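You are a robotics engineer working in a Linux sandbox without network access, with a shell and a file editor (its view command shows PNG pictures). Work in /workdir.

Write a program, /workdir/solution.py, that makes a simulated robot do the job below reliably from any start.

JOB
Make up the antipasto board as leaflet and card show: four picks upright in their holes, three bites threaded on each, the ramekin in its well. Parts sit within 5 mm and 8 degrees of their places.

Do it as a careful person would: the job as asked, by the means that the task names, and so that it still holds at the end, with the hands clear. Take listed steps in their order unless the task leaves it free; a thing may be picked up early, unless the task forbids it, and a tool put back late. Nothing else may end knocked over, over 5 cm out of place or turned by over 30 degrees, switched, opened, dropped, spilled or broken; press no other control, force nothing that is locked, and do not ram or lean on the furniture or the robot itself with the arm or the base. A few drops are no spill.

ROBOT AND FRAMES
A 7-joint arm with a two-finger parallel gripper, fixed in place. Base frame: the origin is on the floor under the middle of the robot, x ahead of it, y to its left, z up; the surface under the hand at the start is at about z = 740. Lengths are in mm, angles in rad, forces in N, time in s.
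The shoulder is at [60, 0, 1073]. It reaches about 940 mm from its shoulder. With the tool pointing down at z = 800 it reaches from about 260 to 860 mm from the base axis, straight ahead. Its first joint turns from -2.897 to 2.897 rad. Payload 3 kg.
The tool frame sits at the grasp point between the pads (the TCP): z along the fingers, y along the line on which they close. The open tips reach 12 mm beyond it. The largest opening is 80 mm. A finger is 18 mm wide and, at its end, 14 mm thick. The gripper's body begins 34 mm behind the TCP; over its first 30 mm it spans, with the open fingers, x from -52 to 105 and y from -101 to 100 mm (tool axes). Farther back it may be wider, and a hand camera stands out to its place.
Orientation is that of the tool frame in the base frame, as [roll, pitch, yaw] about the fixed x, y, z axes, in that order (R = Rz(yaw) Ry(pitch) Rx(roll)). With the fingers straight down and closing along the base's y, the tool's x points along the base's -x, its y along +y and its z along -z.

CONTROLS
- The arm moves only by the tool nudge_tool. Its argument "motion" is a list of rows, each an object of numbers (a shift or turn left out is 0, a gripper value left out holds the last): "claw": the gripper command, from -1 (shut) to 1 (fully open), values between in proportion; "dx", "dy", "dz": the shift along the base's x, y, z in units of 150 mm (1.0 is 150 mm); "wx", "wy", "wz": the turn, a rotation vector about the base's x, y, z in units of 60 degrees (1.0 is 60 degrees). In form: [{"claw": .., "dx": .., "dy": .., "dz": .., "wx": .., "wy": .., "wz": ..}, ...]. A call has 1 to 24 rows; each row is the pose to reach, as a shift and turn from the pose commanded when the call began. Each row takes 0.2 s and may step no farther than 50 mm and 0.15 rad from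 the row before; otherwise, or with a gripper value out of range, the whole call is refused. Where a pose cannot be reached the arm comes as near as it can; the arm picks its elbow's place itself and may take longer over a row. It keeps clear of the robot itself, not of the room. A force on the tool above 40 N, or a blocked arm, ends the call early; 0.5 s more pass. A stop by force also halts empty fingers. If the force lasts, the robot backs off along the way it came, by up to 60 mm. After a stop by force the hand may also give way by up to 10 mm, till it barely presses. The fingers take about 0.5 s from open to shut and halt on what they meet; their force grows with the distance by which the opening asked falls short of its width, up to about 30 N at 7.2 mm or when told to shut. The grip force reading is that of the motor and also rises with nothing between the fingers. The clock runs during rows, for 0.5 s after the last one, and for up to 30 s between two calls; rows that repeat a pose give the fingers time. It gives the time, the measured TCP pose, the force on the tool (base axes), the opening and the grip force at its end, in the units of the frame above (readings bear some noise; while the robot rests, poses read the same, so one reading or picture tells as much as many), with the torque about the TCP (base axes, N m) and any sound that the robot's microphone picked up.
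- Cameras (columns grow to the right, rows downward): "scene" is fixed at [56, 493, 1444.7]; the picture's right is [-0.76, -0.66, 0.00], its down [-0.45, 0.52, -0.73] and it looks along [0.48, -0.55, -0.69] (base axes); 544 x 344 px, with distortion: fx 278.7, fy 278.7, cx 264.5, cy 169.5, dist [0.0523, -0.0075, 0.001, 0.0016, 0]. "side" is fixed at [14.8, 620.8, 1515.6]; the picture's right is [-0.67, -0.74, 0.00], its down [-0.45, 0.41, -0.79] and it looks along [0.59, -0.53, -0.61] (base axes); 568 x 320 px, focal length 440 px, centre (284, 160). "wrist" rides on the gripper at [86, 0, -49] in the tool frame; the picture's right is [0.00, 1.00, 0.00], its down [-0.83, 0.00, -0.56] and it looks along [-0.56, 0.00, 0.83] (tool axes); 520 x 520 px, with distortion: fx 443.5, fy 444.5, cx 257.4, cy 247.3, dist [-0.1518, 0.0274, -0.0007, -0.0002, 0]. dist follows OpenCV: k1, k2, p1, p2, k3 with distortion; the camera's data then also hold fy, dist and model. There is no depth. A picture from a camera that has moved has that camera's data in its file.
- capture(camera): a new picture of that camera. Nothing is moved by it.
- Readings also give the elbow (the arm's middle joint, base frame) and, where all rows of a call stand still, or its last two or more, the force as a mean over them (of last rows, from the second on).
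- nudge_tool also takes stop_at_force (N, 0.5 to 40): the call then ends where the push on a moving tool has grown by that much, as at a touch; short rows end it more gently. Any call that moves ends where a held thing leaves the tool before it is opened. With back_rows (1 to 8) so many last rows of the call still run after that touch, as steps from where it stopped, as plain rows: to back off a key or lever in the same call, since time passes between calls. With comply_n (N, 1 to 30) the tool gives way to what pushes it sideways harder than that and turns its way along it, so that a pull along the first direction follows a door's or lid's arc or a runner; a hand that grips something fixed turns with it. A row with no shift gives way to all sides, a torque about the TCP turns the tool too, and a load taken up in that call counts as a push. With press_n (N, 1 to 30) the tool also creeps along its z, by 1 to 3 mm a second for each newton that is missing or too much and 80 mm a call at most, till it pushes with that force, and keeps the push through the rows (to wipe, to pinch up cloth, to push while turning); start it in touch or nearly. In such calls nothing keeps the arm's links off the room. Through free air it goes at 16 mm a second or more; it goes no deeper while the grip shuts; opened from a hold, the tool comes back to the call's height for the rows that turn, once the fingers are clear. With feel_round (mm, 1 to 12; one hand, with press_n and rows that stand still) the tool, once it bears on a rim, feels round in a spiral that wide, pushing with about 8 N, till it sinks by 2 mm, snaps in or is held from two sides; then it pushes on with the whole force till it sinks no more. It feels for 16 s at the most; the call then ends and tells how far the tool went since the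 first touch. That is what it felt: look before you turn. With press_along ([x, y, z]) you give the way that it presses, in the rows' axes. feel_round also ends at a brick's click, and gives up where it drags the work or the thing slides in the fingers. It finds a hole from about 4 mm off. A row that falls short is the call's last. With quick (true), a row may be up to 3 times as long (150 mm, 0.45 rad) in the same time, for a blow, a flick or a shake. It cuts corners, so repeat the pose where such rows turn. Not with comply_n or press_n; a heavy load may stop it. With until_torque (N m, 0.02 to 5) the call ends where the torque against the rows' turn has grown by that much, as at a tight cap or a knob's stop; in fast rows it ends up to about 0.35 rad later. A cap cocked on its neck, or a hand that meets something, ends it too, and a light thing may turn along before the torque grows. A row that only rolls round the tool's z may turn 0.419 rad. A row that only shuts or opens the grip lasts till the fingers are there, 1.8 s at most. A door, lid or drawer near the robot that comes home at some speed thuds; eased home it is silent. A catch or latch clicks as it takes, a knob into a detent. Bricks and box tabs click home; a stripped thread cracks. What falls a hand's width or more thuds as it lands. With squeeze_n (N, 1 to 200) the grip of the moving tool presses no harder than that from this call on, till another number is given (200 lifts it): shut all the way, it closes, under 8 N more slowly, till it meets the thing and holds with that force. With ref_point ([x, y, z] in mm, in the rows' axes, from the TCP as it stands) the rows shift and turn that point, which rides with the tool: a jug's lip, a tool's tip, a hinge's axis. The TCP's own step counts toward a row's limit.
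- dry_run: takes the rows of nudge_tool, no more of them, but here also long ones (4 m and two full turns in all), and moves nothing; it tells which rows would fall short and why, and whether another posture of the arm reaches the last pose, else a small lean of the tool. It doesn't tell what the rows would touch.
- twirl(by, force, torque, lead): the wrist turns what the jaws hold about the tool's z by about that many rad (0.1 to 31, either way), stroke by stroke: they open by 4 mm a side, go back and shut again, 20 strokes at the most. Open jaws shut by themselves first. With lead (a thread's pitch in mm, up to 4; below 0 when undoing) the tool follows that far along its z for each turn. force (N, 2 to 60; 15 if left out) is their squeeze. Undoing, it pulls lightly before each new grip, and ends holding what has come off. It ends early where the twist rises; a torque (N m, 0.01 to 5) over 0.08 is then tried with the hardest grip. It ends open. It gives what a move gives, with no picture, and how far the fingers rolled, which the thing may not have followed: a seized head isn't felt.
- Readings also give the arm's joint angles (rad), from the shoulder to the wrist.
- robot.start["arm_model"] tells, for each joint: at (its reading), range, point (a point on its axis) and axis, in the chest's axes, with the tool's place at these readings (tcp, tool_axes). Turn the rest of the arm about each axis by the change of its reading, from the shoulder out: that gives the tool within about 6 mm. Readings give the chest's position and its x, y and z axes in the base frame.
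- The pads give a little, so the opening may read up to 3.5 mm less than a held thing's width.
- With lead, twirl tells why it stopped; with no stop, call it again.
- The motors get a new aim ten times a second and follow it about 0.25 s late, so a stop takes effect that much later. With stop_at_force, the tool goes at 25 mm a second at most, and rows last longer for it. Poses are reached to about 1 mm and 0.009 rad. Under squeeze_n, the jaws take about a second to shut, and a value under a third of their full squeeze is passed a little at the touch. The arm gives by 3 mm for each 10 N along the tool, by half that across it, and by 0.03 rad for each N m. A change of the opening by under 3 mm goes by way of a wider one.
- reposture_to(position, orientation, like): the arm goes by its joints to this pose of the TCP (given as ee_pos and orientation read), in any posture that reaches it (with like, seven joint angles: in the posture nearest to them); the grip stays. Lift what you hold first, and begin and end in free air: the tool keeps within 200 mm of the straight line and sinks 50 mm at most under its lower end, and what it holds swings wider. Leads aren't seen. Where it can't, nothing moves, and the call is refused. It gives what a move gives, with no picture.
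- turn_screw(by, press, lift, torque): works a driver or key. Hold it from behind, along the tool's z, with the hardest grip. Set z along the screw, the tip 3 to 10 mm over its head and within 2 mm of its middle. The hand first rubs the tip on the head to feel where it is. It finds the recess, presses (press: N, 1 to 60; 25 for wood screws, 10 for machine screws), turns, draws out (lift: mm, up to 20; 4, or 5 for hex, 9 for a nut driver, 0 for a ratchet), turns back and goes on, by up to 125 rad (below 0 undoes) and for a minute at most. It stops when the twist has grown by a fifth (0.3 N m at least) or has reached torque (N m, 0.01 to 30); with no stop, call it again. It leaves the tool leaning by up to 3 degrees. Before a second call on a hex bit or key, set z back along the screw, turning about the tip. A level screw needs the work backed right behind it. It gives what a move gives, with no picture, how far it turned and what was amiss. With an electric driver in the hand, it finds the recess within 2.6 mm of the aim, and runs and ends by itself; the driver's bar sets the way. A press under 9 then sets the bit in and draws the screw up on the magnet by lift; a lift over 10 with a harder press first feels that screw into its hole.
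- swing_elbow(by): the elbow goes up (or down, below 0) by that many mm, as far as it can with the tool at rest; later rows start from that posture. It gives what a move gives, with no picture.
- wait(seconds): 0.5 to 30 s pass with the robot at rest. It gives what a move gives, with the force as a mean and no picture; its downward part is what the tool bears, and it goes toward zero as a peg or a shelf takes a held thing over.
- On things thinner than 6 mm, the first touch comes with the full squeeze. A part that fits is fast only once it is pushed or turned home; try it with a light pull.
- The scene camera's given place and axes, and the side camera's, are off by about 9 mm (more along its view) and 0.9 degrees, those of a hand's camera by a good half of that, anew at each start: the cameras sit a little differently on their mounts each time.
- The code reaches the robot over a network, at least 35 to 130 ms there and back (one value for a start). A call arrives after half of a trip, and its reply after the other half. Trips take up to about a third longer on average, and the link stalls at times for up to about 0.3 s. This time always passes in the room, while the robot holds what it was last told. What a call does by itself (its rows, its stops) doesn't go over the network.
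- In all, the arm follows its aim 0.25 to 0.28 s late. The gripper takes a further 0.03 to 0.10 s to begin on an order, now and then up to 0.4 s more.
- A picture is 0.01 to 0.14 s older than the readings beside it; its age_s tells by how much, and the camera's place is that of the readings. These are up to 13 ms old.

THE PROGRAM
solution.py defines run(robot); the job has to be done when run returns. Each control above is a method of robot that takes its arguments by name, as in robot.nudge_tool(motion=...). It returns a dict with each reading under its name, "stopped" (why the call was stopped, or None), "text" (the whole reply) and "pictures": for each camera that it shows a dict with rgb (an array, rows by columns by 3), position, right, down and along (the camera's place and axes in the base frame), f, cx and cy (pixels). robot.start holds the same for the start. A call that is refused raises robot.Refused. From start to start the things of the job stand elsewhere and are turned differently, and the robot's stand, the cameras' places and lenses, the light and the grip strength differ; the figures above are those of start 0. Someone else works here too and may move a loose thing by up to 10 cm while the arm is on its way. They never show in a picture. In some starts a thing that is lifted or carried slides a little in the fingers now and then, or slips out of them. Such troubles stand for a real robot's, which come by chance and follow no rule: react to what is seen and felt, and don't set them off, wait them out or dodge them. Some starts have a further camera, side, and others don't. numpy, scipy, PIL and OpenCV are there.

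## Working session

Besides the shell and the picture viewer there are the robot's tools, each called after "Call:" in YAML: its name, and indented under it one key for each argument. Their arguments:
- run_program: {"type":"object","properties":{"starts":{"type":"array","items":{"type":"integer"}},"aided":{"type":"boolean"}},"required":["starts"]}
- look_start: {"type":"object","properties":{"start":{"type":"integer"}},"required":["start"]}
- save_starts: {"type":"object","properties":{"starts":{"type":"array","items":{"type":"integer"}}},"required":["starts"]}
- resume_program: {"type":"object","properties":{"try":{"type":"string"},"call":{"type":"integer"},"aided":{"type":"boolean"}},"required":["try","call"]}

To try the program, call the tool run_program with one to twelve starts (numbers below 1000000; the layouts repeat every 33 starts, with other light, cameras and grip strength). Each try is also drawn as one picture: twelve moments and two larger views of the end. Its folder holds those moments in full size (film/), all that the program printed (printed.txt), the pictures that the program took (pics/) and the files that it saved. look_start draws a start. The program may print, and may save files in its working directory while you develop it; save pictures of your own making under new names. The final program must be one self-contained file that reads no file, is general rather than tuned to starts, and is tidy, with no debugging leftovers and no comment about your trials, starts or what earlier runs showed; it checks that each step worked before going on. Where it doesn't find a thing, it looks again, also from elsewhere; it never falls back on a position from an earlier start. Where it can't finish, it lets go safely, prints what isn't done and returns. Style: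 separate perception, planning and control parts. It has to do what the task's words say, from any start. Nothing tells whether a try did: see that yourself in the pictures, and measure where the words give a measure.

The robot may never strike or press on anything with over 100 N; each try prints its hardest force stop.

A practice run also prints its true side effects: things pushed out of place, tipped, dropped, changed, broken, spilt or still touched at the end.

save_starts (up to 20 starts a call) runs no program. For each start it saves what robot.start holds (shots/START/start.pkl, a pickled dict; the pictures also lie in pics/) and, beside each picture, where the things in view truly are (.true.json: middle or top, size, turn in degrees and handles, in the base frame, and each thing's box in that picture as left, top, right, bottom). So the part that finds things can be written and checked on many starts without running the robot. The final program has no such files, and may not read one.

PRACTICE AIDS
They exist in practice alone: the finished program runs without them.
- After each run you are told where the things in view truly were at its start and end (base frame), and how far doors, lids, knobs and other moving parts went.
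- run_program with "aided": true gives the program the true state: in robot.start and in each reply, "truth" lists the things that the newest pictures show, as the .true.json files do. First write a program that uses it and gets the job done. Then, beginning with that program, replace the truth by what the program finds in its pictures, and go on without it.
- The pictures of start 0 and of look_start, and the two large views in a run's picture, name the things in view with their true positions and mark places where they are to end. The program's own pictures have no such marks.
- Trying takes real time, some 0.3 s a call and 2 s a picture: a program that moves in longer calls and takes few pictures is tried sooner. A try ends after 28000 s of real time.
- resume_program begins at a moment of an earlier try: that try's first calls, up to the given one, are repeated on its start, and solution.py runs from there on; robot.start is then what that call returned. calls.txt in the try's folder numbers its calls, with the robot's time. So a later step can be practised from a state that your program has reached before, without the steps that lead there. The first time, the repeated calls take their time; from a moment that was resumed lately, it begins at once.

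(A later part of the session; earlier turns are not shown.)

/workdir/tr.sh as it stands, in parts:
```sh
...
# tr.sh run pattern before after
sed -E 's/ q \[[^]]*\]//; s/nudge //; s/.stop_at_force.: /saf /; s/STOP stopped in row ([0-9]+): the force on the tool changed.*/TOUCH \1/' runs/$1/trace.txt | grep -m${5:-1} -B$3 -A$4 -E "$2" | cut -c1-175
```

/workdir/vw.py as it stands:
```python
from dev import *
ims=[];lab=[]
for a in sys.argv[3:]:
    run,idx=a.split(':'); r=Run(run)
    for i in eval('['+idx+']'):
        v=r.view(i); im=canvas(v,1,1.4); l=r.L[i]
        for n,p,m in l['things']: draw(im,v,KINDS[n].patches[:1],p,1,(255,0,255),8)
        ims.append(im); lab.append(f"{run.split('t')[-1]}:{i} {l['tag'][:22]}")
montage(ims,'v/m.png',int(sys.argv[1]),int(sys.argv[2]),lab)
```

Call:
run_program:
  starts: [95,94,91,96,97,99]
  aided: true

```text
start 95: the program ran to its end; ended at 698 s after 320 calls; force stops 0; side effects: none; picture: runs/028_start95/film.png
truly, at the start (base frame, mm): antipasto board middle [559.0, 268.0, 756.0], turned 167.0 degrees; cocktail pick middle [582.0, 541.0, 812.0], turned -116.0 degrees; cocktail pick middle [565.0, 505.0, 812.0], turned -116.0 degrees; cocktail pick middle [547.0, 469.0, 812.0], turned -116.0 degrees; cocktail pick middle [530.0, 433.0, 812.0], turned -116.0 degrees; olive ramekin middle [753.0, 498.0, 757.0], turned 67.0 degrees; mozzarella ball middle [631.0, 58.0, 752.0], turned 8.0 degrees; cherry tomato middle [417.0, -36.0, 752.0], turned -51.0 degrees; green olive middle [603.0, 124.0, 752.0], turned 163.0 degrees; salami chunk middle [433.0, 64.0, 748.0], turned 137.0 degrees; cheese cube middle [680.0, -319.0, 750.0], turned 86.0 degrees; green olive middle [749.0, -71.0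, 752.0], turned -129.0 degrees; mozzarella ball middle [393.0, -201.0, 752.0], turned -94.0 degrees; cherry tomato middle [488.0, -216.0, 752.0], turned -91.0 degrees; green olive middle [586.0, -269.0, 752.0], turned -139.0 degrees; salami chunk middle [763.0, -141.0, 748.0], turned 61.0 degrees
truly, at the end (base frame, mm): antipasto board middle [559.0, 268.0, 756.0], turned 167.0 degrees; cocktail pick middle [624.0, 252.0, 816.0], turned 128.0 degrees; cocktail pick middle [567.0, 266.0, 816.0], turned -160.0 degrees; cocktail pick middle [681.0, 239.0, 816.0], turned -139.0 degrees; cocktail pick middle [492.0, 357.0, 745.0], turned -96.0 degrees; olive ramekin middle [753.0, 498.0, 757.0], turned 67.0 degrees; mozzarella ball middle [631.0, 58.0, 752.0], turned 8.0 degrees; cherry tomato middle [417.0, -36.0, 752.0], turned -51.0 degrees; green olive middle [603.0, 124.0, 752.0], turned 163.0 degrees; salami chunk middle [433.0, 64.0, 748.0], turned 137.0 degrees; cheese cube middle [680.0, -319.0, 750.0], turned 86.0 degrees; green olive middle [749.0, -71.0, 752.0], turned -129.0 degrees; mozzarella ball middle [393.0, -201.0, 752.0], turned -94.0 degrees; cherry tomato middle [488.0, -216.0, 752.0], turned -91.0 degrees; green olive middle [586.0, -269.0, 752.0], turned -139.0 degrees; salami chunk middle [763.0, -141.0, 748.0], turned 61.0 degrees
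pick 1: TEST drop at 0.06 [531.4, 433.1, 896.6]
pick 2: TEST drop at 0.70 [620.1, 324.2, 973.2]
pick 3: found no grasp for the pick
pick 3: the pick does not lie as it was measured
pick 3: found no grasp for the pick
pick 3: found no grasp for the pick
pick 3: found no grasp for the pick
pick 3: it did not end in its place
pick 4: found no grasp for the pick
pick 4: found no grasp for the pick
pick 4: found no grasp for the pick
pick 4: found no grasp for the pick
pick 4: found no grasp for the pick
pick 4: found no grasp for the pick
pick 4: found no grasp for the pick
Giving up: too many setbacks in one step
Not done: pick 4, mozzarella on pick 1, salami on pick 2, mozzarella on pick 3, salami on pick 4, tomato on pick 1, cheese on pick 2, tomato on pick 3, cheese on pick 4, olive on pick 1, olive on pick 2, olive on pick 3, olive on pick 4, ramekin in its well

start 94: the program ran to its end; ended at 488 s after 237 calls; force stops 0; side effects: none; picture: runs/028_start94/film.png
truly, at the start (base frame, mm): antipasto board middle [548.0, 101.0, 756.0], turned 38.0 degrees; cocktail pick middle [638.0, 426.0, 812.0], turned -115.0 degrees; cocktail pick middle [621.0, 390.0, 812.0], turned -115.0 degrees; cocktail pick middle [604.0, 354.0, 812.0], turned -115.0 degrees; cocktail pick middle [587.0, 317.0, 812.0], turned -115.0 degrees; olive ramekin middle [680.0, 512.0, 757.0], turned -104.0 degrees; mozzarella ball middle [656.0, -155.0, 762.0], turned -155.0 degrees; cherry tomato middle [713.0, -176.0, 762.0], turned 119.0 degrees; green olive middle [770.0, -264.0, 752.0], turned -124.0 degrees; salami chunk middle [425.0, -99.0, 748.0], turned -172.0 degrees; cheese cube middle [508.0, -121.0, 750.0], turned -180.0 degrees; green olive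 middle [644.0, -214.0, 762.0], turned 102.0 degrees; mozzarella ball middle [860.0, -92.0, 752.0], turned 50.0 degrees; cherry tomato middle [607.0, -297.0, 762.0], turned 36.0 degrees; green olive middle [538.0, -313.0, 762.0], turned 146.0 degrees; salami chunk middle [683.0, -301.0, 758.0], turned 69.0 degrees
truly, at the end (base frame, mm): antipasto board middle [548.0, 101.0, 756.0], turned 38.0 degrees; cocktail pick middle [541.0, 95.0, 816.0], turned 145.0 degrees; cocktail pick middle [496.0, 59.0, 816.0], turned 58.0 degrees; cocktail pick middle [587.0, 131.0, 816.0], turned -95.0 degrees; cocktail pick middle [450.0, 23.0, 816.0], turned 72.0 degrees; olive ramekin middle [680.0, 512.0, 757.0], turned -104.0 degrees; mozzarella ball middle [656.0, -155.0, 762.0], turned -155.0 degrees; cherry tomato middle [713.0, -176.0, 762.0], turned 119.0 degrees; green olive middle [770.0, -264.0, 752.0], turned -124.0 degrees; salami chunk middle [425.0, -99.0, 748.0], turned -172.0 degrees; cheese cube middle [508.0, -121.0, 750.0], turned -180.0 degrees; green olive middle [644.0, -214.0, 762.0], turned 102.0 degrees; mozzarella ball middle [860.0, -92.0, 752.0], turned 50.0 degrees; cherry tomato middle [607.0, -297.0, 762.0], turned 36.0 degrees; green olive middle [538.0, -313.0, 762.0], turned 146.0 degrees; salami chunk middle [683.0, -301.0, 758.0], turned 69.0 degrees
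pick 1: it did not end in its place
pick 1: the pick does not lie as it was measured
pick 2: TEST drop at 0.26 [597.2, 293.9, 916.6]
pick 3: TEST drop at 0.57 [609.3, 230.2, 955.3]
pick 4: TEST drop at 0.24 [481.5, 284.6, 829.7]
Not done: mozzarella on pick 1, salami on pick 2, mozzarella on pick 3, salami on pick 4, tomato on pick 1, cheese on pick 2, tomato on pick 3, cheese on pick 4, olive on pick 1, olive on pick 2, olive on pick 3, olive on pick 4, ramekin in its well

start 91: the program ran to its end; ended at 668 s after 343 calls; force stops 0; side effects: none; picture: runs/028_start91/film.png
truly, at the start (base frame, mm): antipasto board middle [698.0, 150.0, 756.0], turned 85.0 degrees; cocktail pick middle [599.0, 489.0, 812.0], turned -101.0 degrees; cocktail pick middle [591.0, 450.0, 812.0], turned -101.0 degrees; cocktail pick middle [584.0, 411.0, 812.0], turned -101.0 degrees; cocktail pick middle [576.0, 371.0, 812.0], turned -101.0 degrees; olive ramekin middle [717.0, 388.0, 757.0], turned -66.0 degrees; mozzarella ball middle [438.0, -97.0, 752.0], turned 92.0 degrees; cherry tomato middle [632.0, -358.0, 752.0], turned -140.0 degrees; green olive middle [724.0, -321.0, 752.0], turned -165.0 degrees; salami chunk middle [518.0, -105.0, 748.0], turned -153.0 degrees; cheese cube middle [662.0, -277.0, 760.0], turned 29.0 degrees; green olive middle [818.0, -128.0, 752.0], turned -175.0 degrees; mozzarella ball middle [515.0, -13.0, 752.0], turned 166.0 degrees; cherry tomato middle [849.0, -290.0, 752.0], turned -118.0 degrees; green olive middle [757.0, -161.0, 762.0], turned 88.0 degrees; salami chunk middle [817.0, -62.0, 748.0], turned 56.0 degrees
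truly, at the end (base frame, mm): antipasto board middle [698.0, 150.0, 756.0], turned 85.0 degrees; cocktail pick middle [691.0, 83.0, 816.0], turned -156.0 degrees; cocktail pick middle [686.0, 25.0, 816.0], turned -146.0 degrees; cocktail pick middle [703.0, 199.0, 816.0], turned -44.0 degrees; cocktail pick middle [697.0, 142.0, 816.0], turned -23.0 degrees; olive ramekin middle [717.0, 388.0, 757.0], turned -66.0 degrees; mozzarella ball middle [438.0, -97.0, 752.0], turned 92.0 degrees; cherry tomato middle [632.0, -358.0, 752.0], turned -140.0 degrees; green olive middle [724.0, -321.0, 752.0], turned -165.0 degrees; salami chunk middle [518.0, -105.0, 748.0], turned -153.0 degrees; cheese cube middle [662.0, -277.0, 760.0], turned 29.0 degrees; green olive middle [818.0, -128.0, 752.0], turned -175.0 degrees; mozzarella ball middle [515.0, -13.0, 752.0], turned 166.0 degrees; cherry tomato middle [849.0, -290.0, 752.0], turned -118.0 degrees; green olive middle [757.0, -161.0, 762.0], turned 88.0 degrees; salami chunk middle [817.0, -62.0, 748.0], turned 56.0 degrees
pick 1: TEST drop at 0.18 [592.8, 343.1, 905.6]
pick 2: TEST drop at 0.74 [680.4, 172.2, 1008.6]
pick 2: the pick does not lie as it was measured
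pick 3: TEST drop at 0.60 [513.2, 156.0, 1007.7]
next part: the arm was stopped on its way (stopped in row 12: the held thing left the tool; the commanded pose is now the measured one)
pick 3: the pick is not where it was
pick 3: the pick is not where it was
pick 3: cannot reach the place with the pick held like this
pick 4: it did not end in its place
pick 4: the pick does not lie as it was measured
Not done: mozzarella on pick 1, salami on pick 2, mozzarella on pick 3, salami on pick 4, tomato on pick 1, cheese on pick 2, tomato on pick 3, cheese on pick 4, olive on pick 1, olive on pick 2, olive on pick 3, olive on pick 4, ramekin in its well

start 96: the program ran to its end; ended at 1386 s after 778 calls; force stops 2, the hardest at 45 N; side effects: sk pick is still touched; picture: runs/028_start96/film.png
truly, at the start (base frame, mm): antipasto board middle [467.0, 277.0, 756.0], turned 141.0 degrees; cocktail pick middle [617.0, 604.0, 812.0], turned -91.0 degrees; cocktail pick middle [616.0, 564.0, 812.0], turned -91.0 degrees; cocktail pick middle [615.0, 524.0, 812.0], turned -91.0 degrees; cocktail pick middle [614.0, 484.0, 812.0], turned -91.0 degrees; olive ramekin middle [735.0, 418.0, 757.0], turned 19.0 degrees; mozzarella ball middle [746.0, -253.0, 752.0], turned 89.0 degrees; cherry tomato middle [731.0, 128.0, 752.0], turned -107.0 degrees; green olive middle [627.0, -137.0, 762.0], turned 118.0 degrees; salami chunk middle [625.0, -291.0, 748.0], turned -21.0 degrees; cheese cube middle [760.0, -32.0, 750.0], turned 46.0 degrees; green olive middle [581.0, -138.0, 762.0], turned 102.0 degrees; mozzarella ball middle [478.0, -150.0, 752.0], turned 176.0 degrees; cherry tomato middle [757.0, 60.0, 752.0], turned 115.0 degrees; green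 olive middle [508.0, 43.0, 750.0], turned -89.0 degrees; salami chunk middle [708.0, -66.0, 758.0], turned 46.0 degrees
truly, at the end (base frame, mm): antipasto board middle [467.0, 277.0, 756.0], turned 141.0 degrees; cocktail pick middle [519.0, 234.0, 816.0], turned 15.0 degrees; cocktail pick middle [481.0, -270.0, 967.0], turned 33.0 degrees; cocktail pick middle [564.0, 198.0, 816.0], turned 166.0 degrees; cocktail pick middle [417.0, -294.0, 745.0], turned -81.0 degrees; olive ramekin middle [735.0, 418.0, 757.0], turned 19.0 degrees; mozzarella ball middle [746.0, -253.0, 752.0], turned 89.0 degrees; cherry tomato middle [731.0, 128.0, 752.0], turned -107.0 degrees; green olive middle [627.0, -137.0, 762.0], turned 118.0 degrees; salami chunk middle [625.0, -291.0, 748.0], turned -21.0 degrees; cheese cube middle [760.0, -32.0, 750.0], turned 46.0 degrees; green olive middle [581.0, -138.0, 762.0], turned 102.0 degrees; mozzarella ball middle [478.0, -150.0, 752.0], turned 176.0 degrees; cherry tomato middle [757.0, 60.0, 752.0], turned 115.0 degrees; green olive middle [508.0, 43.0, 750.0], turned -89.0 degrees; salami chunk middle [708.0, -66.0, 758.0], turned 46.0 degrees
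pick 1: TEST drop at 0.18 [614.9, 457.2, 905.4]
pick 2: TEST drop at 0.54 [581.1, 366.0, 959.9]
pick 3: TEST drop at 0.55 [593.0, 424.2, 1004.8]
pick 3: the fingers shut to 0.1 mm, which is not a pick
pick 3: the pick would not go in
pick 3: the pick would not go in
pick 3: the pick would not go in
pick 3: the pick would not go in
pick 3: the pick would not go in
pick 3: the pick is not where it was
pick 3: the fingers met something beside the pick
pick 3: the fingers shut to 0.2 mm, which is not a pick
pick 3: the fingers met something beside the pick
pick 3: the arm was stopped on its way (stopped in row 19: the force on the tool passed its limit at 45 N (the readings are from after the stop); the commanded pose is now the measured one)
pick 3: the arm fell short of its pose
next part: the arm fell short of its pose
Giving up: too many setbacks in one step
Not done: pick 3, pick 4, mozzarella on pick 1, salami on pick 2, mozzarella on pick 3, salami on pick 4, tomato on pick 1, cheese on pick 2, tomato on pick 3, cheese on pick 4, olive on pick 1, olive on pick 2, olive on pick 3, olive on pick 4, ramekin in its well

start 97: the program ran to its end; ended at 671 s after 332 calls; force stops 0; side effects: none; picture: runs/028_start97/film.png
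truly, at the start (base frame, mm): antipasto board middle [480.0, 203.0, 756.0], turned 5.0 degrees; cocktail pick middle [608.0, 539.0, 812.0], turned -98.0 degrees; cocktail pick middle [603.0, 499.0, 812.0], turned -98.0 degrees; cocktail pick middle [597.0, 460.0, 812.0], turned -98.0 degrees; cocktail pick middle [592.0, 420.0, 812.0], turned -98.0 degrees; olive ramekin middle [480.0, 440.0, 757.0], turned -19.0 degrees; mozzarella ball middle [683.0, -237.0, 762.0], turned 136.0 degrees; cherry tomato middle [509.0, 12.0, 752.0], turned 99.0 degrees; green olive middle [766.0, -190.0, 752.0], turned -153.0 degrees; salami chunk middle [722.0, 20.0, 748.0], turned 122.0 degrees; cheese cube middle [633.0, 61.0, 750.0], turned 111.0 degrees; green olive middle [543.0, -346.0, 752.0], turned -82.0 degrees; mozzarella ball middle [441.0, -14.0, 752.0], turned 4.0 degrees; cherry tomato middle [452.0, -129.0, 752.0], turned -77.0 degrees; green olive middle [662.0, 7.0, 752.0], turned -24.0 degrees; salami chunk middle [710.0, -376.0, 748.0], turned 144.0 degrees
truly, at the end (base frame, mm): antipasto board middle [480.0, 203.0, 756.0], turned 5.0 degrees; cocktail pick middle [413.0, 197.0, 816.0], turned -35.0 degrees; cocktail pick middle [471.0, 201.0, 816.0], turned 87.0 degrees; cocktail pick middle [356.0, 192.0, 816.0], turned -167.0 degrees; cocktail pick middle [529.0, 206.0, 816.0], turned -179.0 degrees; olive ramekin middle [480.0, 440.0, 757.0], turned -19.0 degrees; mozzarella ball middle [683.0, -237.0, 762.0], turned 136.0 degrees; cherry tomato middle [509.0, 12.0, 752.0], turned 99.0 degrees; green olive middle [766.0, -190.0, 752.0], turned -153.0 degrees; salami chunk middle [722.0, 20.0, 748.0], turned 122.0 degrees; cheese cube middle [633.0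, 61.0, 750.0], turned 111.0 degrees; green olive middle [543.0, -346.0, 752.0], turned -82.0 degrees; mozzarella ball middle [441.0, -14.0, 752.0], turned 4.0 degrees; cherry tomato middle [452.0, -129.0, 752.0], turned -77.0 degrees; green olive middle [662.0, 7.0, 752.0], turned -24.0 degrees; salami chunk middle [710.0, -376.0, 748.0], turned 144.0 degrees
pick 1: TEST drop at 0.64 [437.5, 264.9, 968.4]
pick 2: TEST drop at 0.48 [535.7, 358.5, 942.9]
pick 3: the pick does not lie as it was measured
pick 3: could not make out how the pick lies
pick 3: TEST drop at 0.17 [532.2, 347.6, 893.3]
pick 4: TEST drop at 0.66 [494.3, 216.7, 1004.1]
pick 4: the pick does not lie as it was measured
pick 4: the pick would not go in
Not done: mozzarella on pick 1, salami on pick 2, mozzarella on pick 3, salami on pick 4, tomato on pick 1, cheese on pick 2, tomato on pick 3, cheese on pick 4, olive on pick 1, olive on pick 2, olive on pick 3, olive on pick 4, ramekin in its well

start 99: the program ran to its end; ended at 372 s after 194 calls; force stops 0; side effects: none; picture: runs/028_start99/film.png
truly, at the start (base frame, mm): antipasto board middle [686.0, 152.0, 756.0], turned 99.0 degrees; cocktail pick middle [638.0, 513.0, 812.0], turned -105.0 degrees; cocktail pick middle [628.0, 474.0, 812.0], turned -105.0 degrees; cocktail pick middle [617.0, 435.0, 812.0], turned -105.0 degrees; cocktail pick middle [607.0, 397.0, 812.0], turned -105.0 degrees; olive ramekin middle [791.0, 507.0, 757.0], turned 7.0 degrees; mozzarella ball middle [717.0, -271.0, 762.0], turned -9.0 degrees; cherry tomato middle [721.0, -376.0, 752.0], turned -49.0 degrees; green olive middle [523.0, -177.0, 752.0], turned -41.0 degrees; salami chunk middle [586.0, -206.0, 758.0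], turned -76.0 degrees; cheese cube middle [498.0, -110.0, 750.0], turned -133.0 degrees; green olive middle [497.0, 212.0, 752.0], turned -100.0 degrees; mozzarella ball middle [826.0, -227.0, 752.0], turned -163.0 degrees; cherry tomato middle [810.0, -157.0, 752.0], turned 47.0 degrees; green olive middle [555.0, 117.0, 752.0], turned -175.0 degrees; salami chunk middle [637.0, -348.0, 748.0], turned 129.0 degrees
truly, at the end (base frame, mm): antipasto board middle [686.0, 152.0, 756.0], turned 99.0 degrees; cocktail pick middle [679.0, 201.0, 816.0], turned -137.0 degrees; cocktail pick middle [688.0, 144.0, 816.0], turned 18.0 degrees; cocktail pick middle [706.0, 29.0, 816.0], turned -145.0 degrees; cocktail pick middle [696.0, 86.0, 816.0], turned 65.0 degrees; olive ramekin middle [791.0, 507.0, 757.0], turned 7.0 degrees; mozzarella ball middle [717.0, -271.0, 762.0], turned -9.0 degrees; cherry tomato middle [721.0, -376.0, 752.0], turned -49.0 degrees; green olive middle [523.0, -177.0, 752.0], turned -41.0 degrees; salami chunk middle [586.0, -206.0, 758.0], turned -76.0 degrees; cheese cube middle [498.0, -110.0, 750.0], turned -133.0 degrees; green olive middle [497.0, 212.0, 752.0], turned -100.0 degrees; mozzarella ball middle [826.0, -227.0, 752.0], turned -163.0 degrees; cherry tomato middle [810.0, -157.0, 752.0], turned 47.0 degrees; green olive middle [555.0, 117.0, 752.0], turned -175.0 degrees; salami chunk middle [637.0, -348.0, 748.0], turned 129.0 degrees
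pick 1: TEST drop at 0.18 [622.5, 372.6, 903.5]
pick 2: TEST drop at 0.12 [625.5, 266.5, 844.2]
pick 2: the pick does not lie as it was measured
pick 3: TEST drop at 0.53 [681.4, 296.0, 955.3]
pick 4: TEST drop at 0.35 [663.7, 424.4, 926.3]
Not done: mozzarella on pick 1, salami on pick 2, mozzarella on pick 3, salami on pick 4, tomato on pick 1, cheese on pick 2, tomato on pick 3, cheese on pick 4, olive on pick 1, olive on pick 2, olive on pick 3, olive on pick 4, ramekin in its well
```

```bash
cd /workdir && sed -E 's/ q \[[^]]*\]//; s/nudge //; s/.stop_at_force.: /saf /; s/STOP stopped in row ([0-9]+): the force on the tool changed.*/TOUCH \1/; s/<_run_picks//' runs/028_start96/trace.txt > v/t96.txt; grep -n PRINT v/t96.txt | cut -c1-100; awk '/TEST drop at 0.55/{f=1} f{print; n++} n>75{exit}' v/t96.txt | cut -c1-170
```

```text
42:PRINT pick 1: TEST drop at 0.18 [614.9, 457.2, 905.4]
90:PRINT pick 2: TEST drop at 0.54 [581.1, 366.0, 959.9]
143:PRINT pick 3: TEST drop at 0.55 [593.0, 424.2, 1004.8]
164:PRINT pick 3: the fingers shut to 0.1 mm, which is not a pick
307:PRINT pick 3: the pick would not go in
440:PRINT pick 3: the pick would not go in
572:PRINT pick 3: the pick would not go in
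704:PRINT pick 3: the pick would not go in
836:PRINT pick 3: the pick would not go in
851:PRINT pick 3: the pick is not where it was
872:PRINT pick 3: the fingers met something beside the pick
891:PRINT pick 3: the fingers shut to 0.2 mm, which is not a pick
913:PRINT pick 3: the fingers met something beside the pick
929:PRINT pick 3: the arm was stopped on its way (stopped in row 19: the force on the tool passed it
962:PRINT pick 3: the arm fell short of its pose
964:PRINT next part: the arm fell short of its pose
965:PRINT Giving up: too many setbacks in one step
968:PRINT Not done: pick 3, pick 4, mozzarella on pick 1, salami on pick 2, mozzarella on pick 3, sa
PRINT pick 3: TEST drop at 0.55 [593.0, 424.2, 1004.8]
115 t229 2  free_hand [593.0, 424.2, 1004.8] op 0.1 F [0.2, 0.2, 0.1]  
116 t231 6  go<look_at<examine<pick_up [580.9, 332.3, 932.7] op 16.2 F [-0.4, -0.1, -0.3]  
117 pic 35 look_at<examine<pick_up 
118 t236 16  go<look_at<examine<pick_up [662.6, 352.7, 890.1] op 16.2 F [0.6, -0.3, -0.4]  
119 pic 36 look_at<examine<pick_up 
    measure pick [650.8 369.8 745.6] tilt 90 share 0.95/236
120 t242 24  go<look_at<add_view<locate<pick_up [616.8, 366.5, 888.6] op 16.2 F [0.0, -0.1, 0.3]  
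121 t244 7  go<look_at<add_view<locate<pick_up [611.6, 367.9, 889.9] op 16.2 F [0.1, -0.2, 0.6]  
122 pic 37 look_at<add_view<locate<pick_up 
123 t249 18  go<look_at<add_view<locate<pick_up [646.7, 379.0, 894.6] op 16.2 F [0.4, -1.0, 0.4]  
124 pic 38 look_at<add_view<locate<pick_up 
    measure pick [650.7 369.5 746.2] tilt 90 share 0.94/482
125 t255 24  go<reach_round<pick_up [663.9, 375.2, 854.6] op 16.2 F [0.2, 0.9, 0.8]  
126 t260 24  go<reach_round<pick_up [686.8, 369.6, 805.2] op 16.2 F [0.8, -0.6, -0.7]  
127 t262 5  go<reach_round<pick_up [687.1, 369.8, 803.8] op 16.2 F [0.1, 0.0, -0.9]  
128 pic 39 reach_round<pick_up 
    fit reach_round d [ 0.5 -0.3  0. ] [651.2 369.3 746.2] tilt 90 share 0.84/143
129 t263 2  reach_round<pick_up [687.7, 369.7, 789.9] op 16.2 F [-0.2, 0.1, -0.2]  
130 t266 12 {saf 4.0} reach_round<pick_up [687.2, 368.6, 752.3] op 16.2 F [-0.3, 0.0, 0.0]  
131 t267 2 {'squeeze_n': 200.0} pick_up [687.1, 368.8, 752.6] op 0.1 F [-0.7, -0.3, -0.3]  
PRINT pick 3: the fingers shut to 0.1 mm, which is not a pick
132 t268 2  free_hand [687.1, 368.7, 752.5] op 12.7 F [0.0, 0.0, 0.7]  
133 t272 14  rise_clear<free_hand [687.3, 368.4, 920.8] op 12.7 F [-0.4, -0.3, -0.9]  
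134 t276 17  go<look_at<examine<pick_up [609.7, 417.8, 889.6] op 15.9 F [0.2, -0.2, -0.5]  
135 pic 40 look_at<examine<pick_up 
136 t282 21  go<look_at<examine<pick_up [619.3, 468.7, 893.9] op 15.9 F [-0.3, -0.6, 0.0]  
137 pic 41 look_at<examine<pick_up 
138 t288 21  go<look_at<examine<pick_up [618.2, 415.4, 889.3] op 15.9 F [0.2, -0.7, 0.6]  
139 pic 42 look_at<examine<pick_up 
140 t292 17  go<look_at<examine<pick_up [573.3, 432.6, 888.3] op 15.9 F [0.9, -0.6, -0.4]  
141 pic 43 look_at<examine<pick_up 
    measure pick [619.8 467.  769.8] tilt 67 share 0.90/265
142 t298 17  go<look_at<add_view<locate<pick_up [590.7, 492.8, 913.8] op 15.9 F [-0.3, -0.2, 0.4]  
143 pic 44 look_at<add_view<locate<pick_up 
144 t303 24  go<look_at<add_view<locate<pick_up [628.2, 481.2, 913.5] op 15.9 F [0.0, -0.8, 0.0]  
145 t308 22  go<look_at<add_view<locate<pick_up [658.7, 470.0, 913.6] op 15.9 F [0.7, 0.2, -0.4]  
146 pic 45 look_at<add_view<locate<pick_up 
    measure pick [619.9 467.1 769.8] tilt 67 share 0.89/497
147 t310 swing 0 {'by': 150} pick_up [658.8, 470.1, 913.6] op 15.9 F [-0.3, -0.6, 0.1]  
148 t314 16  go<reach_round<pick_up [635.3, 497.2, 836.7] op 15.9 F [-0.2, -0.2, -0.1]  
149 pic 46 reach_round<pick_up 
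    fit reach_round d [0.4 0.6 0. ] [620.3 467.7 769.8] tilt 67 share 0.88/74
150 t315 2  reach_round<pick_up [635.3, 497.1, 822.3] op 15.9 F [-0.4, 0.5, 0.0]  
151 t318 12 {saf 4.0} reach_round<pick_up [635.0, 496.9, 786.8] op 15.9 F [-0.9, 0.2, 0.3]  
152 t319 2 {'squeeze_n': 200.0} pick_up [634.9, 496.9, 786.7] op 1.7 F [-0.9, -0.4, -0.3]  
153 pic 47 pick_up TRUE held [-30.6   0.1  21.5] tilt 67
    measure_held pick was [-31.    0.   20.6] now [-31.    0.   20.6] turn [-0.  0. -0.] share 0.00/0
154 t322 7  pick_up [635.2, 497.4, 829.9] op 1.7 F [-0.6, -0.8, -0.4]  
155 t327 24  go<hover<_hover2<put_in [586.5, 415.0, 891.2] op 1.7 F [0.4, 0.4, 0.0]  
156 t333 24  go<hover<_hover2<put_in [496.6, 296.4, 984.7] op 2.1 F [0.1, 0.5, -0.2]  
157 t336 14  go<hover<_hover2<put_in [474.7, 272.7, 1004.5] op 2.1 F [0.3, 0.7, 0.0]  
158 pic 48 hover<_hover2<put_in TRUE held [-31.8  -0.5  22. ] tilt 0
    measure_held pick was [-31.    0.   20.6] now [-31.    0.   20.6] turn [-0.  0.  0.] share 0.00/0
    fit board_is_still_there d [0.3 0.6 0. ] [467.1 277.5 772. ] tilt 0 share 0.70/304
159 t339 9  insert<put_in [475.3, 272.8, 878.3] op 2.1 F [-0.4, 0.4, -0.3]  
160 t341 19 {saf 4.0} insert<put_in [475.9, 273.5, 870.8] op 2.1 F [0.6, 0.4, 0.7] TOUCH 7
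161 t343 14 {saf 9.0} insert<put_in [475.1, 273.4, 862.4] op 2.1 F [0.0, 0.1, 1.8] TOUCH 9
162 t345 6  insert<put_in [476.1, 272.0, 887.2] op 2.1 F [0.0, 0.2, 0.1]  
163 pic 49 insert<put_in TRUE held [-31.7   0.3  21.5] tilt 1
    measure_held pick was [-31.    0.   20.6] now [-31.   -0.   20.6] turn [ 0. -0. -0.] share 0.00/0
164 t346 2  insert<put_in [476.0, 273.8, 878.4] op 2.1 F [0.7, 0.8, -1.0]  
165 t350 19 {saf 4.0} insert<put_in [475.3, 273.1, 862.9] op 2.1 F [-0.3, -1.0, 0.5] TOUCH 12
166 t351 9 {saf 9.0} insert<put_in [475.3, 273.0, 862.8] op 2.1 F [-0.1, -0.6, 1.5] TOUCH 4
167 t353 6  insert<put_in [476.3, 272.5, 887.0] op 2.1 F [0.7, 0.2, -0.9]  
168 pic 50 insert<put_in TRUE held [-31.3   0.2  21.8] tilt 1
    measure_held pick was [-31.    0.   20.6] now [-31.    0.   20.6] turn [ 0. -0. -0.] share 0.00/0
169 t354 2  insert<put_in [477.0, 272.0, 877.3] op 2.1 F [0.0, -0.7, -1.5]  
170 t357 19 {saf 4.0} insert<put_in [475.8, 273.3, 862.8] op 2.1 F [-1.1, -1.5, 0.0] TOUCH 12
171 t358 9 {saf 9.0} insert<put_in [475.8, 273.5, 862.7] op 2.1 F [-1.3, -2.3, 2.5] TOUCH 3
172 t360 6  insert<put_in [476.6, 273.2, 885.9] op 2.1 F [-0.4, 0.6, 0.3]  
173 pic 51 insert<put_in TRUE held [-31.1   0.5  22. ] tilt 1
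    measure_held pick was [-31.    0.   20.6] now [-31.    0.   20.6] turn [ 0.  0. -0.] share 0.00/0
174 t362 2  insert<put_in [474.6, 272.4, 877.0] op 2.1 F [-0.3, 0.6, -0.3]  
175 t364 19 {saf 4.0} insert<put_in [475.1, 273.1, 871.1] op 2.1 F [-0.1, 0.0, 1.0] TOUCH 7
176 t366 6  insert<put_in [474.8, 272.7, 895.6] op 2.1 F [0.1, -0.3, 0.8]  
```

```bash
cd /workdir && python3 vw.py 3 480 028_start96:48,49,50; cp v/m.png v/m96.png; ls runs/028_start96/film; sed -E 's/ q \[[^]]*\]//; s/nudge //; s/.stop_at_force.: /saf /; s/STOP stopped in row ([0-9]+): the force on the tool changed.*/TOUCH \1/; s/<_run_picks//' runs/028_start97/trace.txt > v/t97.txt; n=$(grep -n "would not go in" v/t97.txt | cut -d: -f1); sed -n "$((n-122)),$((n-92))p" v/t97.txt | cut -c1-170;  sed -n "$((n-6)),$((n+60))p" v/t97.txt | cut -c1-170
```

```text
00_0s.png
01_63s.png
02_107s.png
03_158s.png
04_231s.png
05_327s.png
06_506s.png
07_696s.png
08_908s.png
09_1064s.png
10_1244s.png
11_1386s.png
203 pic 64 look_at<add_view<locate<pick_up 
204 t450 24  go<look_at<add_view<locate<pick_up [497.8, 178.1, 924.2] op 16.2 F [0.1, 1.3, -0.4]  
205 t456 24  go<look_at<add_view<locate<pick_up [530.3, 197.1, 915.3] op 16.2 F [0.0, -0.2, 0.5]  
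206 t457 2  go<look_at<add_view<locate<pick_up [530.4, 197.1, 916.5] op 16.2 F [-0.1, -0.3, 0.3]  
207 pic 65 look_at<add_view<locate<pick_up 
    measure pick [474.4 161.1 777.9] tilt 90 share 0.54/507
208 t463 24  go<reach_round<pick_up [471.1, 129.6, 848.2] op 16.2 F [0.6, -0.2, -0.4]  
209 t466 8  go<reach_round<pick_up [462.4, 120.5, 838.2] op 16.2 F [-0.5, -0.7, -0.9]  
210 pic 66 reach_round<pick_up 
    fit reach_round d [-0.8 -0.8  0. ] [473.6 160.3 777.9] tilt 90 share 0.41/94
211 t467 2  reach_round<pick_up [462.6, 120.4, 824.3] op 16.2 F [0.0, 0.1, -0.4]  
212 t470 12 {saf 4.0} reach_round<pick_up [461.4, 119.8, 787.4] op 16.2 F [0.6, 0.4, 0.1]  
213 t471 2 {'squeeze_n': 200.0} pick_up [461.4, 119.8, 787.4] op 1.6 F [0.5, 0.6, 0.1]  
214 pic 67 pick_up TRUE held [-32.1   0.2  30.6] tilt 90
    measure_held pick was [-32.2   0.   29.7] now [-32.2  -0.   29.7] turn [0. 0. 0.] share 0.00/0
215 t473 7  pick_up [461.9, 119.8, 832.8] op 1.6 F [0.3, -0.1, -0.5]  
216 t479 24  go<hover<_hover2<put_in [526.8, 199.0, 987.0] op 1.6 F [0.0, 0.2, -0.4]  
217 t481 8  go<hover<_hover2<put_in [535.9, 211.6, 1010.2] op 1.6 F [-0.1, 0.5, -0.5]  
218 pic 68 hover<_hover2<put_in TRUE held [-31.5  -0.1  33.8] tilt 2
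    measure_held pick was [-32.2   0.   29.7] now [-32.2   0.   29.7] turn [ 0. -0. -0.] share 0.00/0
    fit board_is_still_there d [ 0.4 -0.2  0. ] [480.6 202.1 772. ] tilt 0 share 0.64/272
219 t484 9  insert<put_in [537.3, 211.0, 882.8] op 1.6 F [0.1, 1.1, 0.3]  
220 t486 19 {saf 4.0} insert<put_in [536.7, 211.5, 878.8] op 1.6 F [-0.3, 0.4, 0.5] TOUCH 6
221 t487 6  insert<put_in [537.1, 211.3, 903.6] op 1.6 F [-0.3, -0.7, -0.8]  
222 pic 69 insert<put_in TRUE held [-31.8   0.3  34. ] tilt 2
    measure_held pick was [-33.5  -0.   30.5] now [-33.5  -0.   30.5] turn [ 0. -0. -0.] share 0.00/0
223 t489 3  insert<put_in [537.1, 211.3, 885.3] op 1.6 F [-0.5, -0.1, 0.6]  
224 t491 19 {saf 4.0} insert<put_in [537.0, 211.3, 878.8] op 1.6 F [-0.8, -0.3, 0.8] TOUCH 7
225 t493 6  insert<put_in [536.9, 211.2, 902.1] op 1.6 F [0.3, -0.2, -0.4]  
226 pic 70 insert<put_in TRUE held [-31.5   0.3  33.5] tilt 2
    measure_held pick was [-33.5  -0.   30.5] now [-33.5  -0.   30.5] turn [ 0. -0. -0.] share 0.00/0
295 t583 3  insert<put_in [538.0, 208.4, 885.3] op 1.6 F [-0.6, 0.6, -0.5]  
296 t585 19 {saf 4.0} insert<put_in [538.4, 208.5, 878.6] op 1.6 F [-0.6, 0.0, -0.5] TOUCH 6
297 t587 6  insert<put_in [538.5, 209.0, 903.1] op 1.6 F [-0.1, 0.7, 0.2]  
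298 pic 88 insert<put_in TRUE held [-31.2   0.1  34.2] tilt 3
    measure_held pick was [-33.4  -0.   30.4] now [-33.4  -0.   30.4] turn [ 0. -0.  0.] share 0.00/0
299 t588 2  put_in [538.5, 209.0, 902.9] op 1.6 F [0.1, 0.0, 0.3]  
PRINT pick 4: the pick would not go in
300 t589 2  free_hand [538.5, 209.0, 902.9] op 1.6 F [0.2, -0.2, 0.6]  
301 t592 10  rise_clear<set_down<free_hand [538.4, 209.4, 1011.0] op 1.6 F [-0.4, -0.1, -0.2]  
302 t597 24  go<set_down<free_hand [445.7, 317.1, 888.0] op 1.6 F [-1.1, 0.6, -0.9]  
303 t602 22  go<set_down<free_hand [353.6, 380.0, 785.5] op 1.6 F [-0.1, -0.5, -0.4]  
304 t607 18 {saf 3.0} set_down<free_hand [353.8, 380.4, 755.3] op 1.6 F [0.5, 0.5, -0.5] TOUCH 18
305 t608 2  set_down<free_hand [353.8, 380.4, 755.3] op 15.9 F [0.9, 0.1, -0.2]  
306 t612 14  rise_clear<free_hand [352.9, 380.4, 920.6] op 15.9 F [0.1, 0.1, -0.3]  
307 t614 10  go<look_at<examine<pick_up [330.1, 398.2, 894.5] op 15.9 F [0.4, 0.3, -0.6]  
308 pic 89 look_at<examine<pick_up 
309 t619 17  go<look_at<examine<pick_up [282.9, 400.4, 895.0] op 15.9 F [-0.8, 0.1, -0.5]  
310 pic 90 look_at<examine<pick_up 
    measure pick [322.9 412.2 746.5] tilt 89 share 0.93/259
311 t624 16  go<look_at<add_view<locate<pick_up [288.3, 428.2, 895.3] op 15.9 F [0.2, 0.3, -0.1]  
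312 pic 91 look_at<add_view<locate<pick_up 
313 t630 24  go<look_at<add_view<locate<pick_up [326.7, 428.3, 895.3] op 15.9 F [-0.5, -0.3, -0.2]  
314 t635 22  go<look_at<add_view<locate<pick_up [359.0, 424.6, 895.5] op 15.9 F [-0.9, -0.2, 0.5]  
315 pic 92 look_at<add_view<locate<pick_up 
    measure pick [323.  412.3 746.3] tilt 90 share 0.89/504
316 t637 swing 0 {'by': 150} pick_up [358.9, 424.8, 895.7] op 15.9 F [-0.7, 0.1, 0.3]  
317 t641 17  go<reach_round<pick_up [350.2, 383.0, 804.8] op 15.9 F [-0.4, 0.2, 0.8]  
318 pic 93 reach_round<pick_up 
    fit reach_round d [ 1.2 -1.3  0. ] [324.2 411.  746.3] tilt 90 share 0.88/111
319 t642 2  reach_round<pick_up [349.5, 382.0, 792.1] op 15.9 F [-0.2, -0.5, 0.4]  
320 t645 12 {saf 4.0} reach_round<pick_up [349.9, 382.7, 754.9] op 15.9 F [-1.4, -0.2, -0.5]  
321 t647 2 {'squeeze_n': 200.0} pick_up [349.8, 382.7, 754.8] op 0.9 F [0.2, 0.1, 0.0]  
322 pic 94 pick_up TRUE held [-34.3   0.6  23.9] tilt 91
    measure_held pick was [-33.9   0.   21.4] now [-33.9   0.   21.4] turn [-0.  0. -0.] share 0.00/0
323 t649 7  pick_up [350.0, 382.7, 800.6] op 0.9 F [0.3, -0.1, 0.5]  
324 t654 24  go<hover<_hover2<put_in [470.9, 293.3, 925.4] op 0.9 F [0.1, 0.7, 0.0]  
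325 t659 19  go<hover<_hover2<put_in [534.2, 212.7, 1006.9] op 0.9 F [0.2, -1.1, -0.4]  
326 pic 95 hover<_hover2<put_in TRUE held [-33.8   0.4  23.7] tilt 2
    measure_held pick was [-33.9   0.   21.4] now [-33.9  -0.   21.4] turn [ 0. -0. -0.] share 0.00/0
    fit board_is_still_there d [0.6 0.1 0. ] [480.7 202.4 772. ] tilt 0 share 0.63/237
327 t661 9  insert<put_in [534.4, 211.6, 879.8] op 0.9 F [-0.4, 0.3, -0.2]  
328 t666 19 {saf 4.0} insert<put_in [535.1, 212.2, 856.7] op 0.9 F [-0.6, 0.1, 0.9] TOUCH 19
329 t667 2  put_in [535.1, 212.2, 856.7] op 16.4 F [0.7, -0.4, 0.0]  
330 t669 7  rise_clear<put_in [534.4, 212.7, 923.8] op 16.4 F [-0.2, -0.1, 0.2]  
331 pic 96 check_place<put_in 
    fit sits_in_place d [0.1 0.2 0.2] [529.1 206.2 816.7] tilt 0 share 0.63/13
332 t671 7  rise_clear<finish [534.9, 213.2, 999.9] op 16.4 F [-0.5, 0.7, 0.5]  
PRINT Not done: mozzarella on pick 1, salami on pick 2, mozzarella on pick 3, salami on pick 4, tomato on pick 1, cheese on pick 2, tomato on pick 3, cheese on pick 4, ol
real 626 s
```

View /workdir/runs/028_start96/film.png

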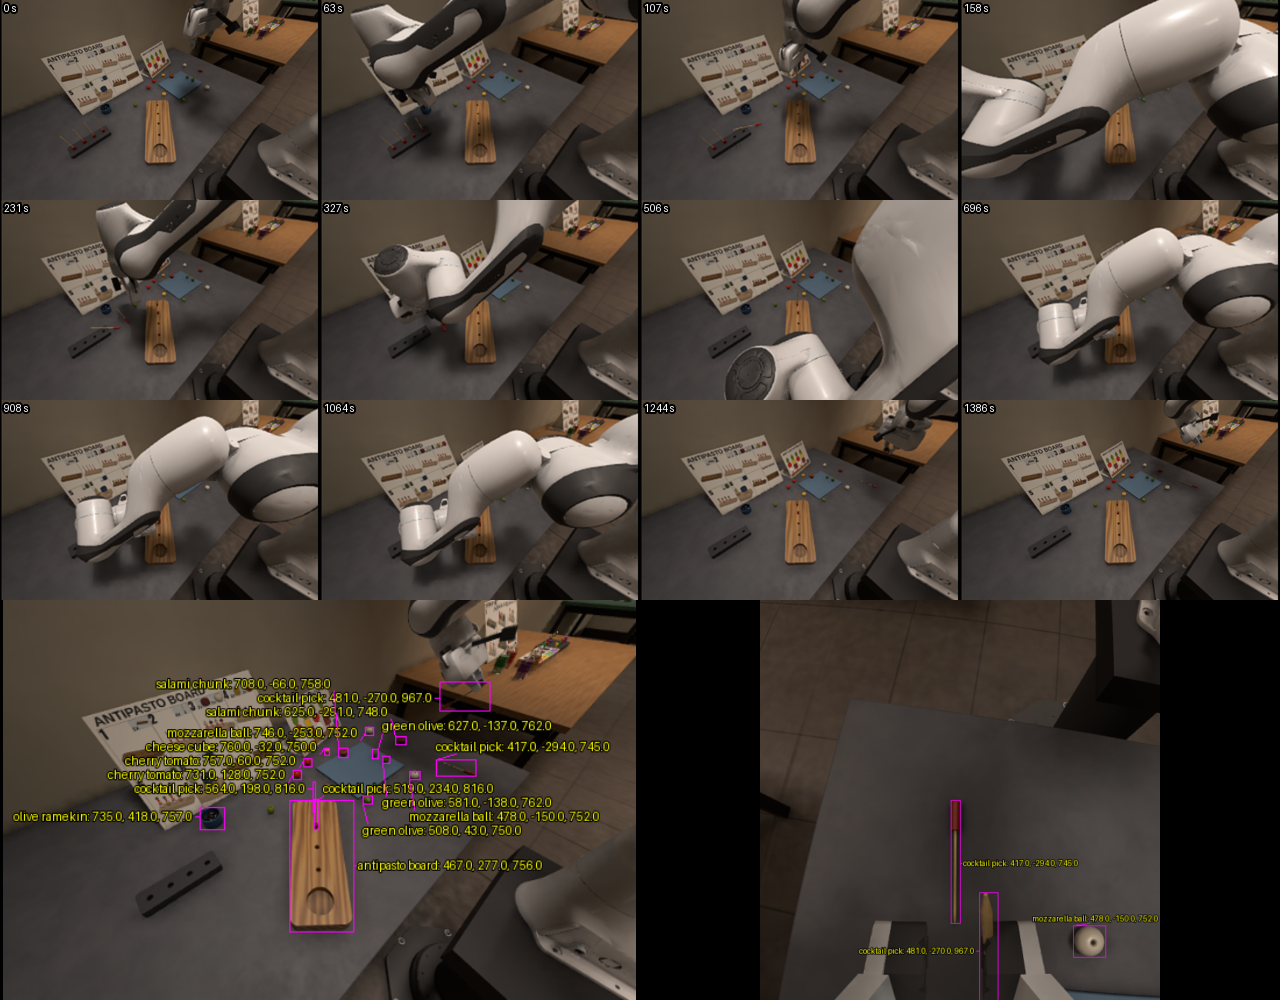

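```bash
cd /workdir && awk '/PRINT/{print; delete c} /insert<put_in.*TOUCH/{match($0,/\[[^]]*\]/); s=substr($0,RSTART,RLENGTH); printf "%s%s ", ($0~/saf 9/?"9:":""), s} /pic [0-9]+ hover/{print}' v/t96.txt | cut -c1-900 | sed -n 3,24p; sed -n 295,335p v/t96.txt | cut -c1-160
```

```text
[563.2, 197.6, 856.0] PRINT pick 2: TEST drop at 0.54 [581.1, 366.0, 959.9]
88 pic 27 hover<_hover2<put_in TRUE held [ 8.4  0.  38.1] tilt 0
[519.1, 232.8, 855.2] PRINT pick 3: TEST drop at 0.55 [593.0, 424.2, 1004.8]
PRINT pick 3: the fingers shut to 0.1 mm, which is not a pick
158 pic 48 hover<_hover2<put_in TRUE held [-31.8  -0.5  22. ] tilt 0
[475.9, 273.5, 870.8] 9:[475.1, 273.4, 862.4] [475.3, 273.1, 862.9] 9:[475.3, 273.0, 862.8] [475.8, 273.3, 862.8] 9:[475.8, 273.5, 862.7] [475.1, 273.1, 871.1] [476.1, 274.3, 871.0] [475.3, 272.7, 870.9] [475.0, 274.6, 872.4] [476.0, 273.0, 862.7] 9:[476.1, 273.1, 862.6] [477.3, 273.4, 871.4] 9:[476.7, 272.9, 862.8] [472.9, 273.7, 872.6] [476.3, 274.8, 870.8] 9:[476.5, 274.5, 862.8] [474.3, 272.0, 872.5] [474.2, 274.7, 872.5] [476.2, 271.1, 872.5] [477.8, 273.4, 871.6] 9:[478.1, 273.6, 871.4] [472.1, 273.7, 872.4] [477.3, 274.9, 871.4] 9:[476.3, 275.0, 862.7] [474.0, 271.0, 872.7] [474.0, 276.3, 872.6] [477.4, 270.5, 872.5] PRINT pick 3: the pick would not go in
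272 pic 75 hover<_hover2<put_in TRUE held [-37.1  -0.9   7.6] tilt 1
[476.2, 276.9, 871.7] [475.9, 277.3, 871.5] [477.5, 277.1, 871.2] [476.0, 276.6, 871.4] [476.4, 277.3, 871.4] [475.3, 275.7, 871.4] [476.3, 277.8, 871.2] [476.9, 275.9, 871.3] [478.1, 276.7, 871.1] [473.7, 277.4, 872.1] [477.1, 279.3, 871.7] [475.5, 275.7, 871.4] [475.4, 279.3, 871.8] [478.0, 275.3, 871.4] [479.9, 277.2, 871.8] [473.1, 277.1, 871.6] [478.1, 280.3, 871.7] [475.1, 274.8, 871.5] [475.0, 280.0, 871.9] [478.4, 275.3, 871.2] PRINT pick 3: the pick would not go in
377 pic 102 hover<_hover2<put_in TRUE held [-37.3   0.4   7.8] tilt 1
[477.8, 278.0, 871.5] [476.9, 278.5, 871.4] [478.0, 277.8, 871.6] [475.9, 277.6, 871.4] [476.9, 279.5, 871.4] [476.4, 276.4, 871.7] [476.8, 278.8, 871.4] [477.4, 276.5, 871.3] [479.3, 277.8, 871.3] [475.3, 278.7, 871.3] [478.0, 279.4, 871.5] [476.4, 275.8, 871.6] [476.1, 280.6, 871.5] [477.9, 276.7, 871.5] [480.5, 278.0, 871.4] [474.2, 278.1, 871.5] [478.8, 280.5, 871.7] [475.4, 275.4, 871.4] [475.5, 280.6, 871.6] [478.2, 275.4, 871.6] PRINT pick 3: the pick would not go in
482 pic 129 hover<_hover2<put_in TRUE held [-36.4  -0.4   7.4] tilt 1
[477.7, 278.3, 871.6] [476.7, 277.8, 871.4] [477.5, 278.2, 871.3] [476.5, 278.6, 871.3] [477.7, 279.4, 871.4] [475.9, 277.1, 871.4] [476.8, 279.6, 871.4] [477.7, 278.2, 871.5] [478.1, 277.8, 871.4] [475.0, 278.4, 871.3] [477.4, 280.4, 871.5] [475.5, 276.9, 871.4] [477.5, 280.7, 871.5] [477.3, 276.6, 871.3] [480.4, 278.9, 871.4] [474.1, 278.9, 871.4] [478.9, 281.5, 871.3] [475.7, 275.5, 871.5] [476.1, 280.9, 871.5] [479.1, 275.9, 871.4] PRINT pick 3: the pick would not go in
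587 pic 156 hover<_hover2<put_in TRUE held [-36.3   0.2   9.6] tilt 3
[476.6, 278.3, 871.4] [476.2, 277.8, 871.4] [477.3, 278.2, 871.4] [475.7, 277.6, 871.4] [477.2, 277.8, 871.1] [476.1, 276.8, 871.4] [477.3, 278.8, 871.0] [477.8, 277.1, 871.1] [479.4, 278.6, 871.3] [474.8, 279.5, 871.2] [476.8, 279.4, 871.1] [475.6, 276.8, 871.4] [475.3, 280.4, 871.1] [477.6, 277.4, 871.1] [480.3, 279.3, 871.1] [473.2, 278.8, 871.1] [478.0, 281.7, 871.2] [474.0, 276.2, 871.0] [475.1, 281.6, 871.0] [478.0, 275.5, 871.1] PRINT pick 3: the pick would not go in
PRINT pick 3: the pick is not where it was
PRINT pick 3: the fingers met something beside the pick
PRINT pick 3: the fingers shut to 0.2 mm, which is not a pick
PRINT pick 3: the fingers met something beside the pick
PRINT pick 3: the arm was stopped on its way (stopped in row 19: the force on the tool passed its limit at 45 N (the readings are from after the stop); the commanded pose is now the measured one)
PRINT pick 3: the arm fell short of its pose
PRINT next part: the arm fell short of its pose
PRINT Giving up: too many setbacks in one step
    measure_held pick was [-31.9  -0.   21.2] now [-31.9  -0.   21.2] turn [-0. -0.  0.] share 0.00/0
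239 t451 3  insert<put_in [472.8, 276.0, 877.8] op 2.1 F [0.7, 0.0, -0.2]  
240 t453 19 {saf 4.0} insert<put_in [474.0, 276.3, 872.6] op 2.1 F [0.2, -0.8, 0.7] TOUCH 6
241 t455 6  insert<put_in [473.9, 276.2, 896.2] op 2.1 F [0.4, -0.6, -0.3]  
242 pic 67 insert<put_in TRUE held [-31.    0.   22.8] tilt 0
    measure_held pick was [-31.8  -0.   21.1] now [-31.8  -0.   21.1] turn [ 0.  0. -0.] share 0.00/0
243 t456 3  insert<put_in [477.7, 270.4, 878.1] op 2.1 F [0.2, 0.7, 0.6]  
244 t458 19 {saf 4.0} insert<put_in [477.4, 270.5, 872.5] op 2.1 F [0.3, 0.1, 0.3] TOUCH 6
245 t460 6  insert<put_in [477.0, 270.9, 896.4] op 2.1 F [-0.5, -0.2, -1.0]  
246 pic 68 insert<put_in TRUE held [-31.2   0.3  22.7] tilt 0
    measure_held pick was [-31.7  -0.   21.1] now [-31.7  -0.   21.1] turn [ 0.  0. -0.] share 0.00/0
247 t461 2  put_in [477.0, 270.9, 896.2] op 2.1 F [-0.4, -0.2, -0.5]  
PRINT pick 3: the pick would not go in
248 t462 2  free_hand [477.0, 270.9, 896.2] op 2.1 F [-0.5, -0.6, 0.0]  
249 t465 10  rise_clear<set_down<free_hand [478.3, 271.0, 1006.0] op 2.1 F [-0.8, 0.2, -0.3]  
250 t470 23  go<set_down<free_hand [318.7, 516.2, 817.0] op 2.1 F [0.2, 0.4, -0.6]  
251 t475 18 {saf 3.0} set_down<free_hand [318.7, 516.1, 787.2] op 2.1 F [-0.1, -0.2, 1.4] TOUCH 18
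252 t476 2  set_down<free_hand [318.7, 516.1, 787.1] op 15.7 F [0.3, 0.2, 0.5]  
253 t479 11  rise_clear<free_hand [319.5, 515.6, 919.9] op 15.7 F [0.4, 0.0, 0.6]  
254 t481 5  go<look_at<examine<pick_up [321.4, 531.9, 903.8] op 15.7 F [0.0, 0.1, -0.1]  
255 pic 69 look_at<examine<pick_up 
256 t486 17  go<look_at<examine<pick_up [359.6, 547.8, 888.6] op 15.7 F [0.4, -0.3, 0.5]  
257 pic 70 look_at<examine<pick_up 
    measure pick [321.8 542.  745.8] tilt 90 share 0.91/260
258 t491 16  go<look_at<add_view<locate<pick_up [347.2, 571.0, 890.2] op 15.7 F [-0.4, -0.4, 0.5]  
259 pic 71 look_at<add_view<locate<pick_up 
260 t496 24  go<look_at<add_view<locate<pick_up [311.3, 555.0, 889.4] op 15.7 F [0.8, 0.4, -0.7]  
261 t501 22  go<look_at<add_view<locate<pick_up [282.9, 539.7, 890.0] op 15.7 F [-0.7, 0.3, -0.4]  
262 pic 72 look_at<add_view<locate<pick_up 
    measure pick [321.7 541.9 746. ] tilt 90 share 0.90/511
263 t506 18  go<reach_round<pick_up [315.9, 505.6, 802.4] op 15.7 F [-0.1, -0.4, -0.6]  
264 pic 73 reach_round<pick_up 
    fit reach_round d [ 0.2 -0.5  0. ] [322.  541.4 746. ] tilt 90 share 0.93/144
265 t507 2  reach_round<pick_up [315.3, 505.8, 788.4] op 15.7 F [-0.4, 0.3, -0.2]  
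266 t511 12 {saf 4.0} reach_round<pick_up [315.3, 505.7, 752.4] op 15.7 F [0.1, 0.2, 0.9] TOUCH 12
267 t512 2 {'squeeze_n': 200.0} pick_up [315.3, 505.7, 752.5] op 1.7 F [-1.0, 0.4, -0.1]  
268 pic 74 pick_up TRUE held [-37.1  -1.2   7.2] tilt 90
    measure_held pick was [-36.6   0.    6.1] now [-36.6   0.    6.1] turn [-0. -0. -0.] share 0.31/11
269 t514 7  pick_up [314.3, 505.4, 797.7] op 1.7 F [-0.3, -0.1, -0.4]  
270 t520 24  go<hover<_hover2<put_in [476.2, 278.3, 1004.3] op 1.7 F [-0.3, -0.2, 0.2]  
271 t521 2  go<hover<_hover2<put_in [477.1, 277.3, 1005.1] op 1.7 F [-0.7, 0.1, -0.4]  
```

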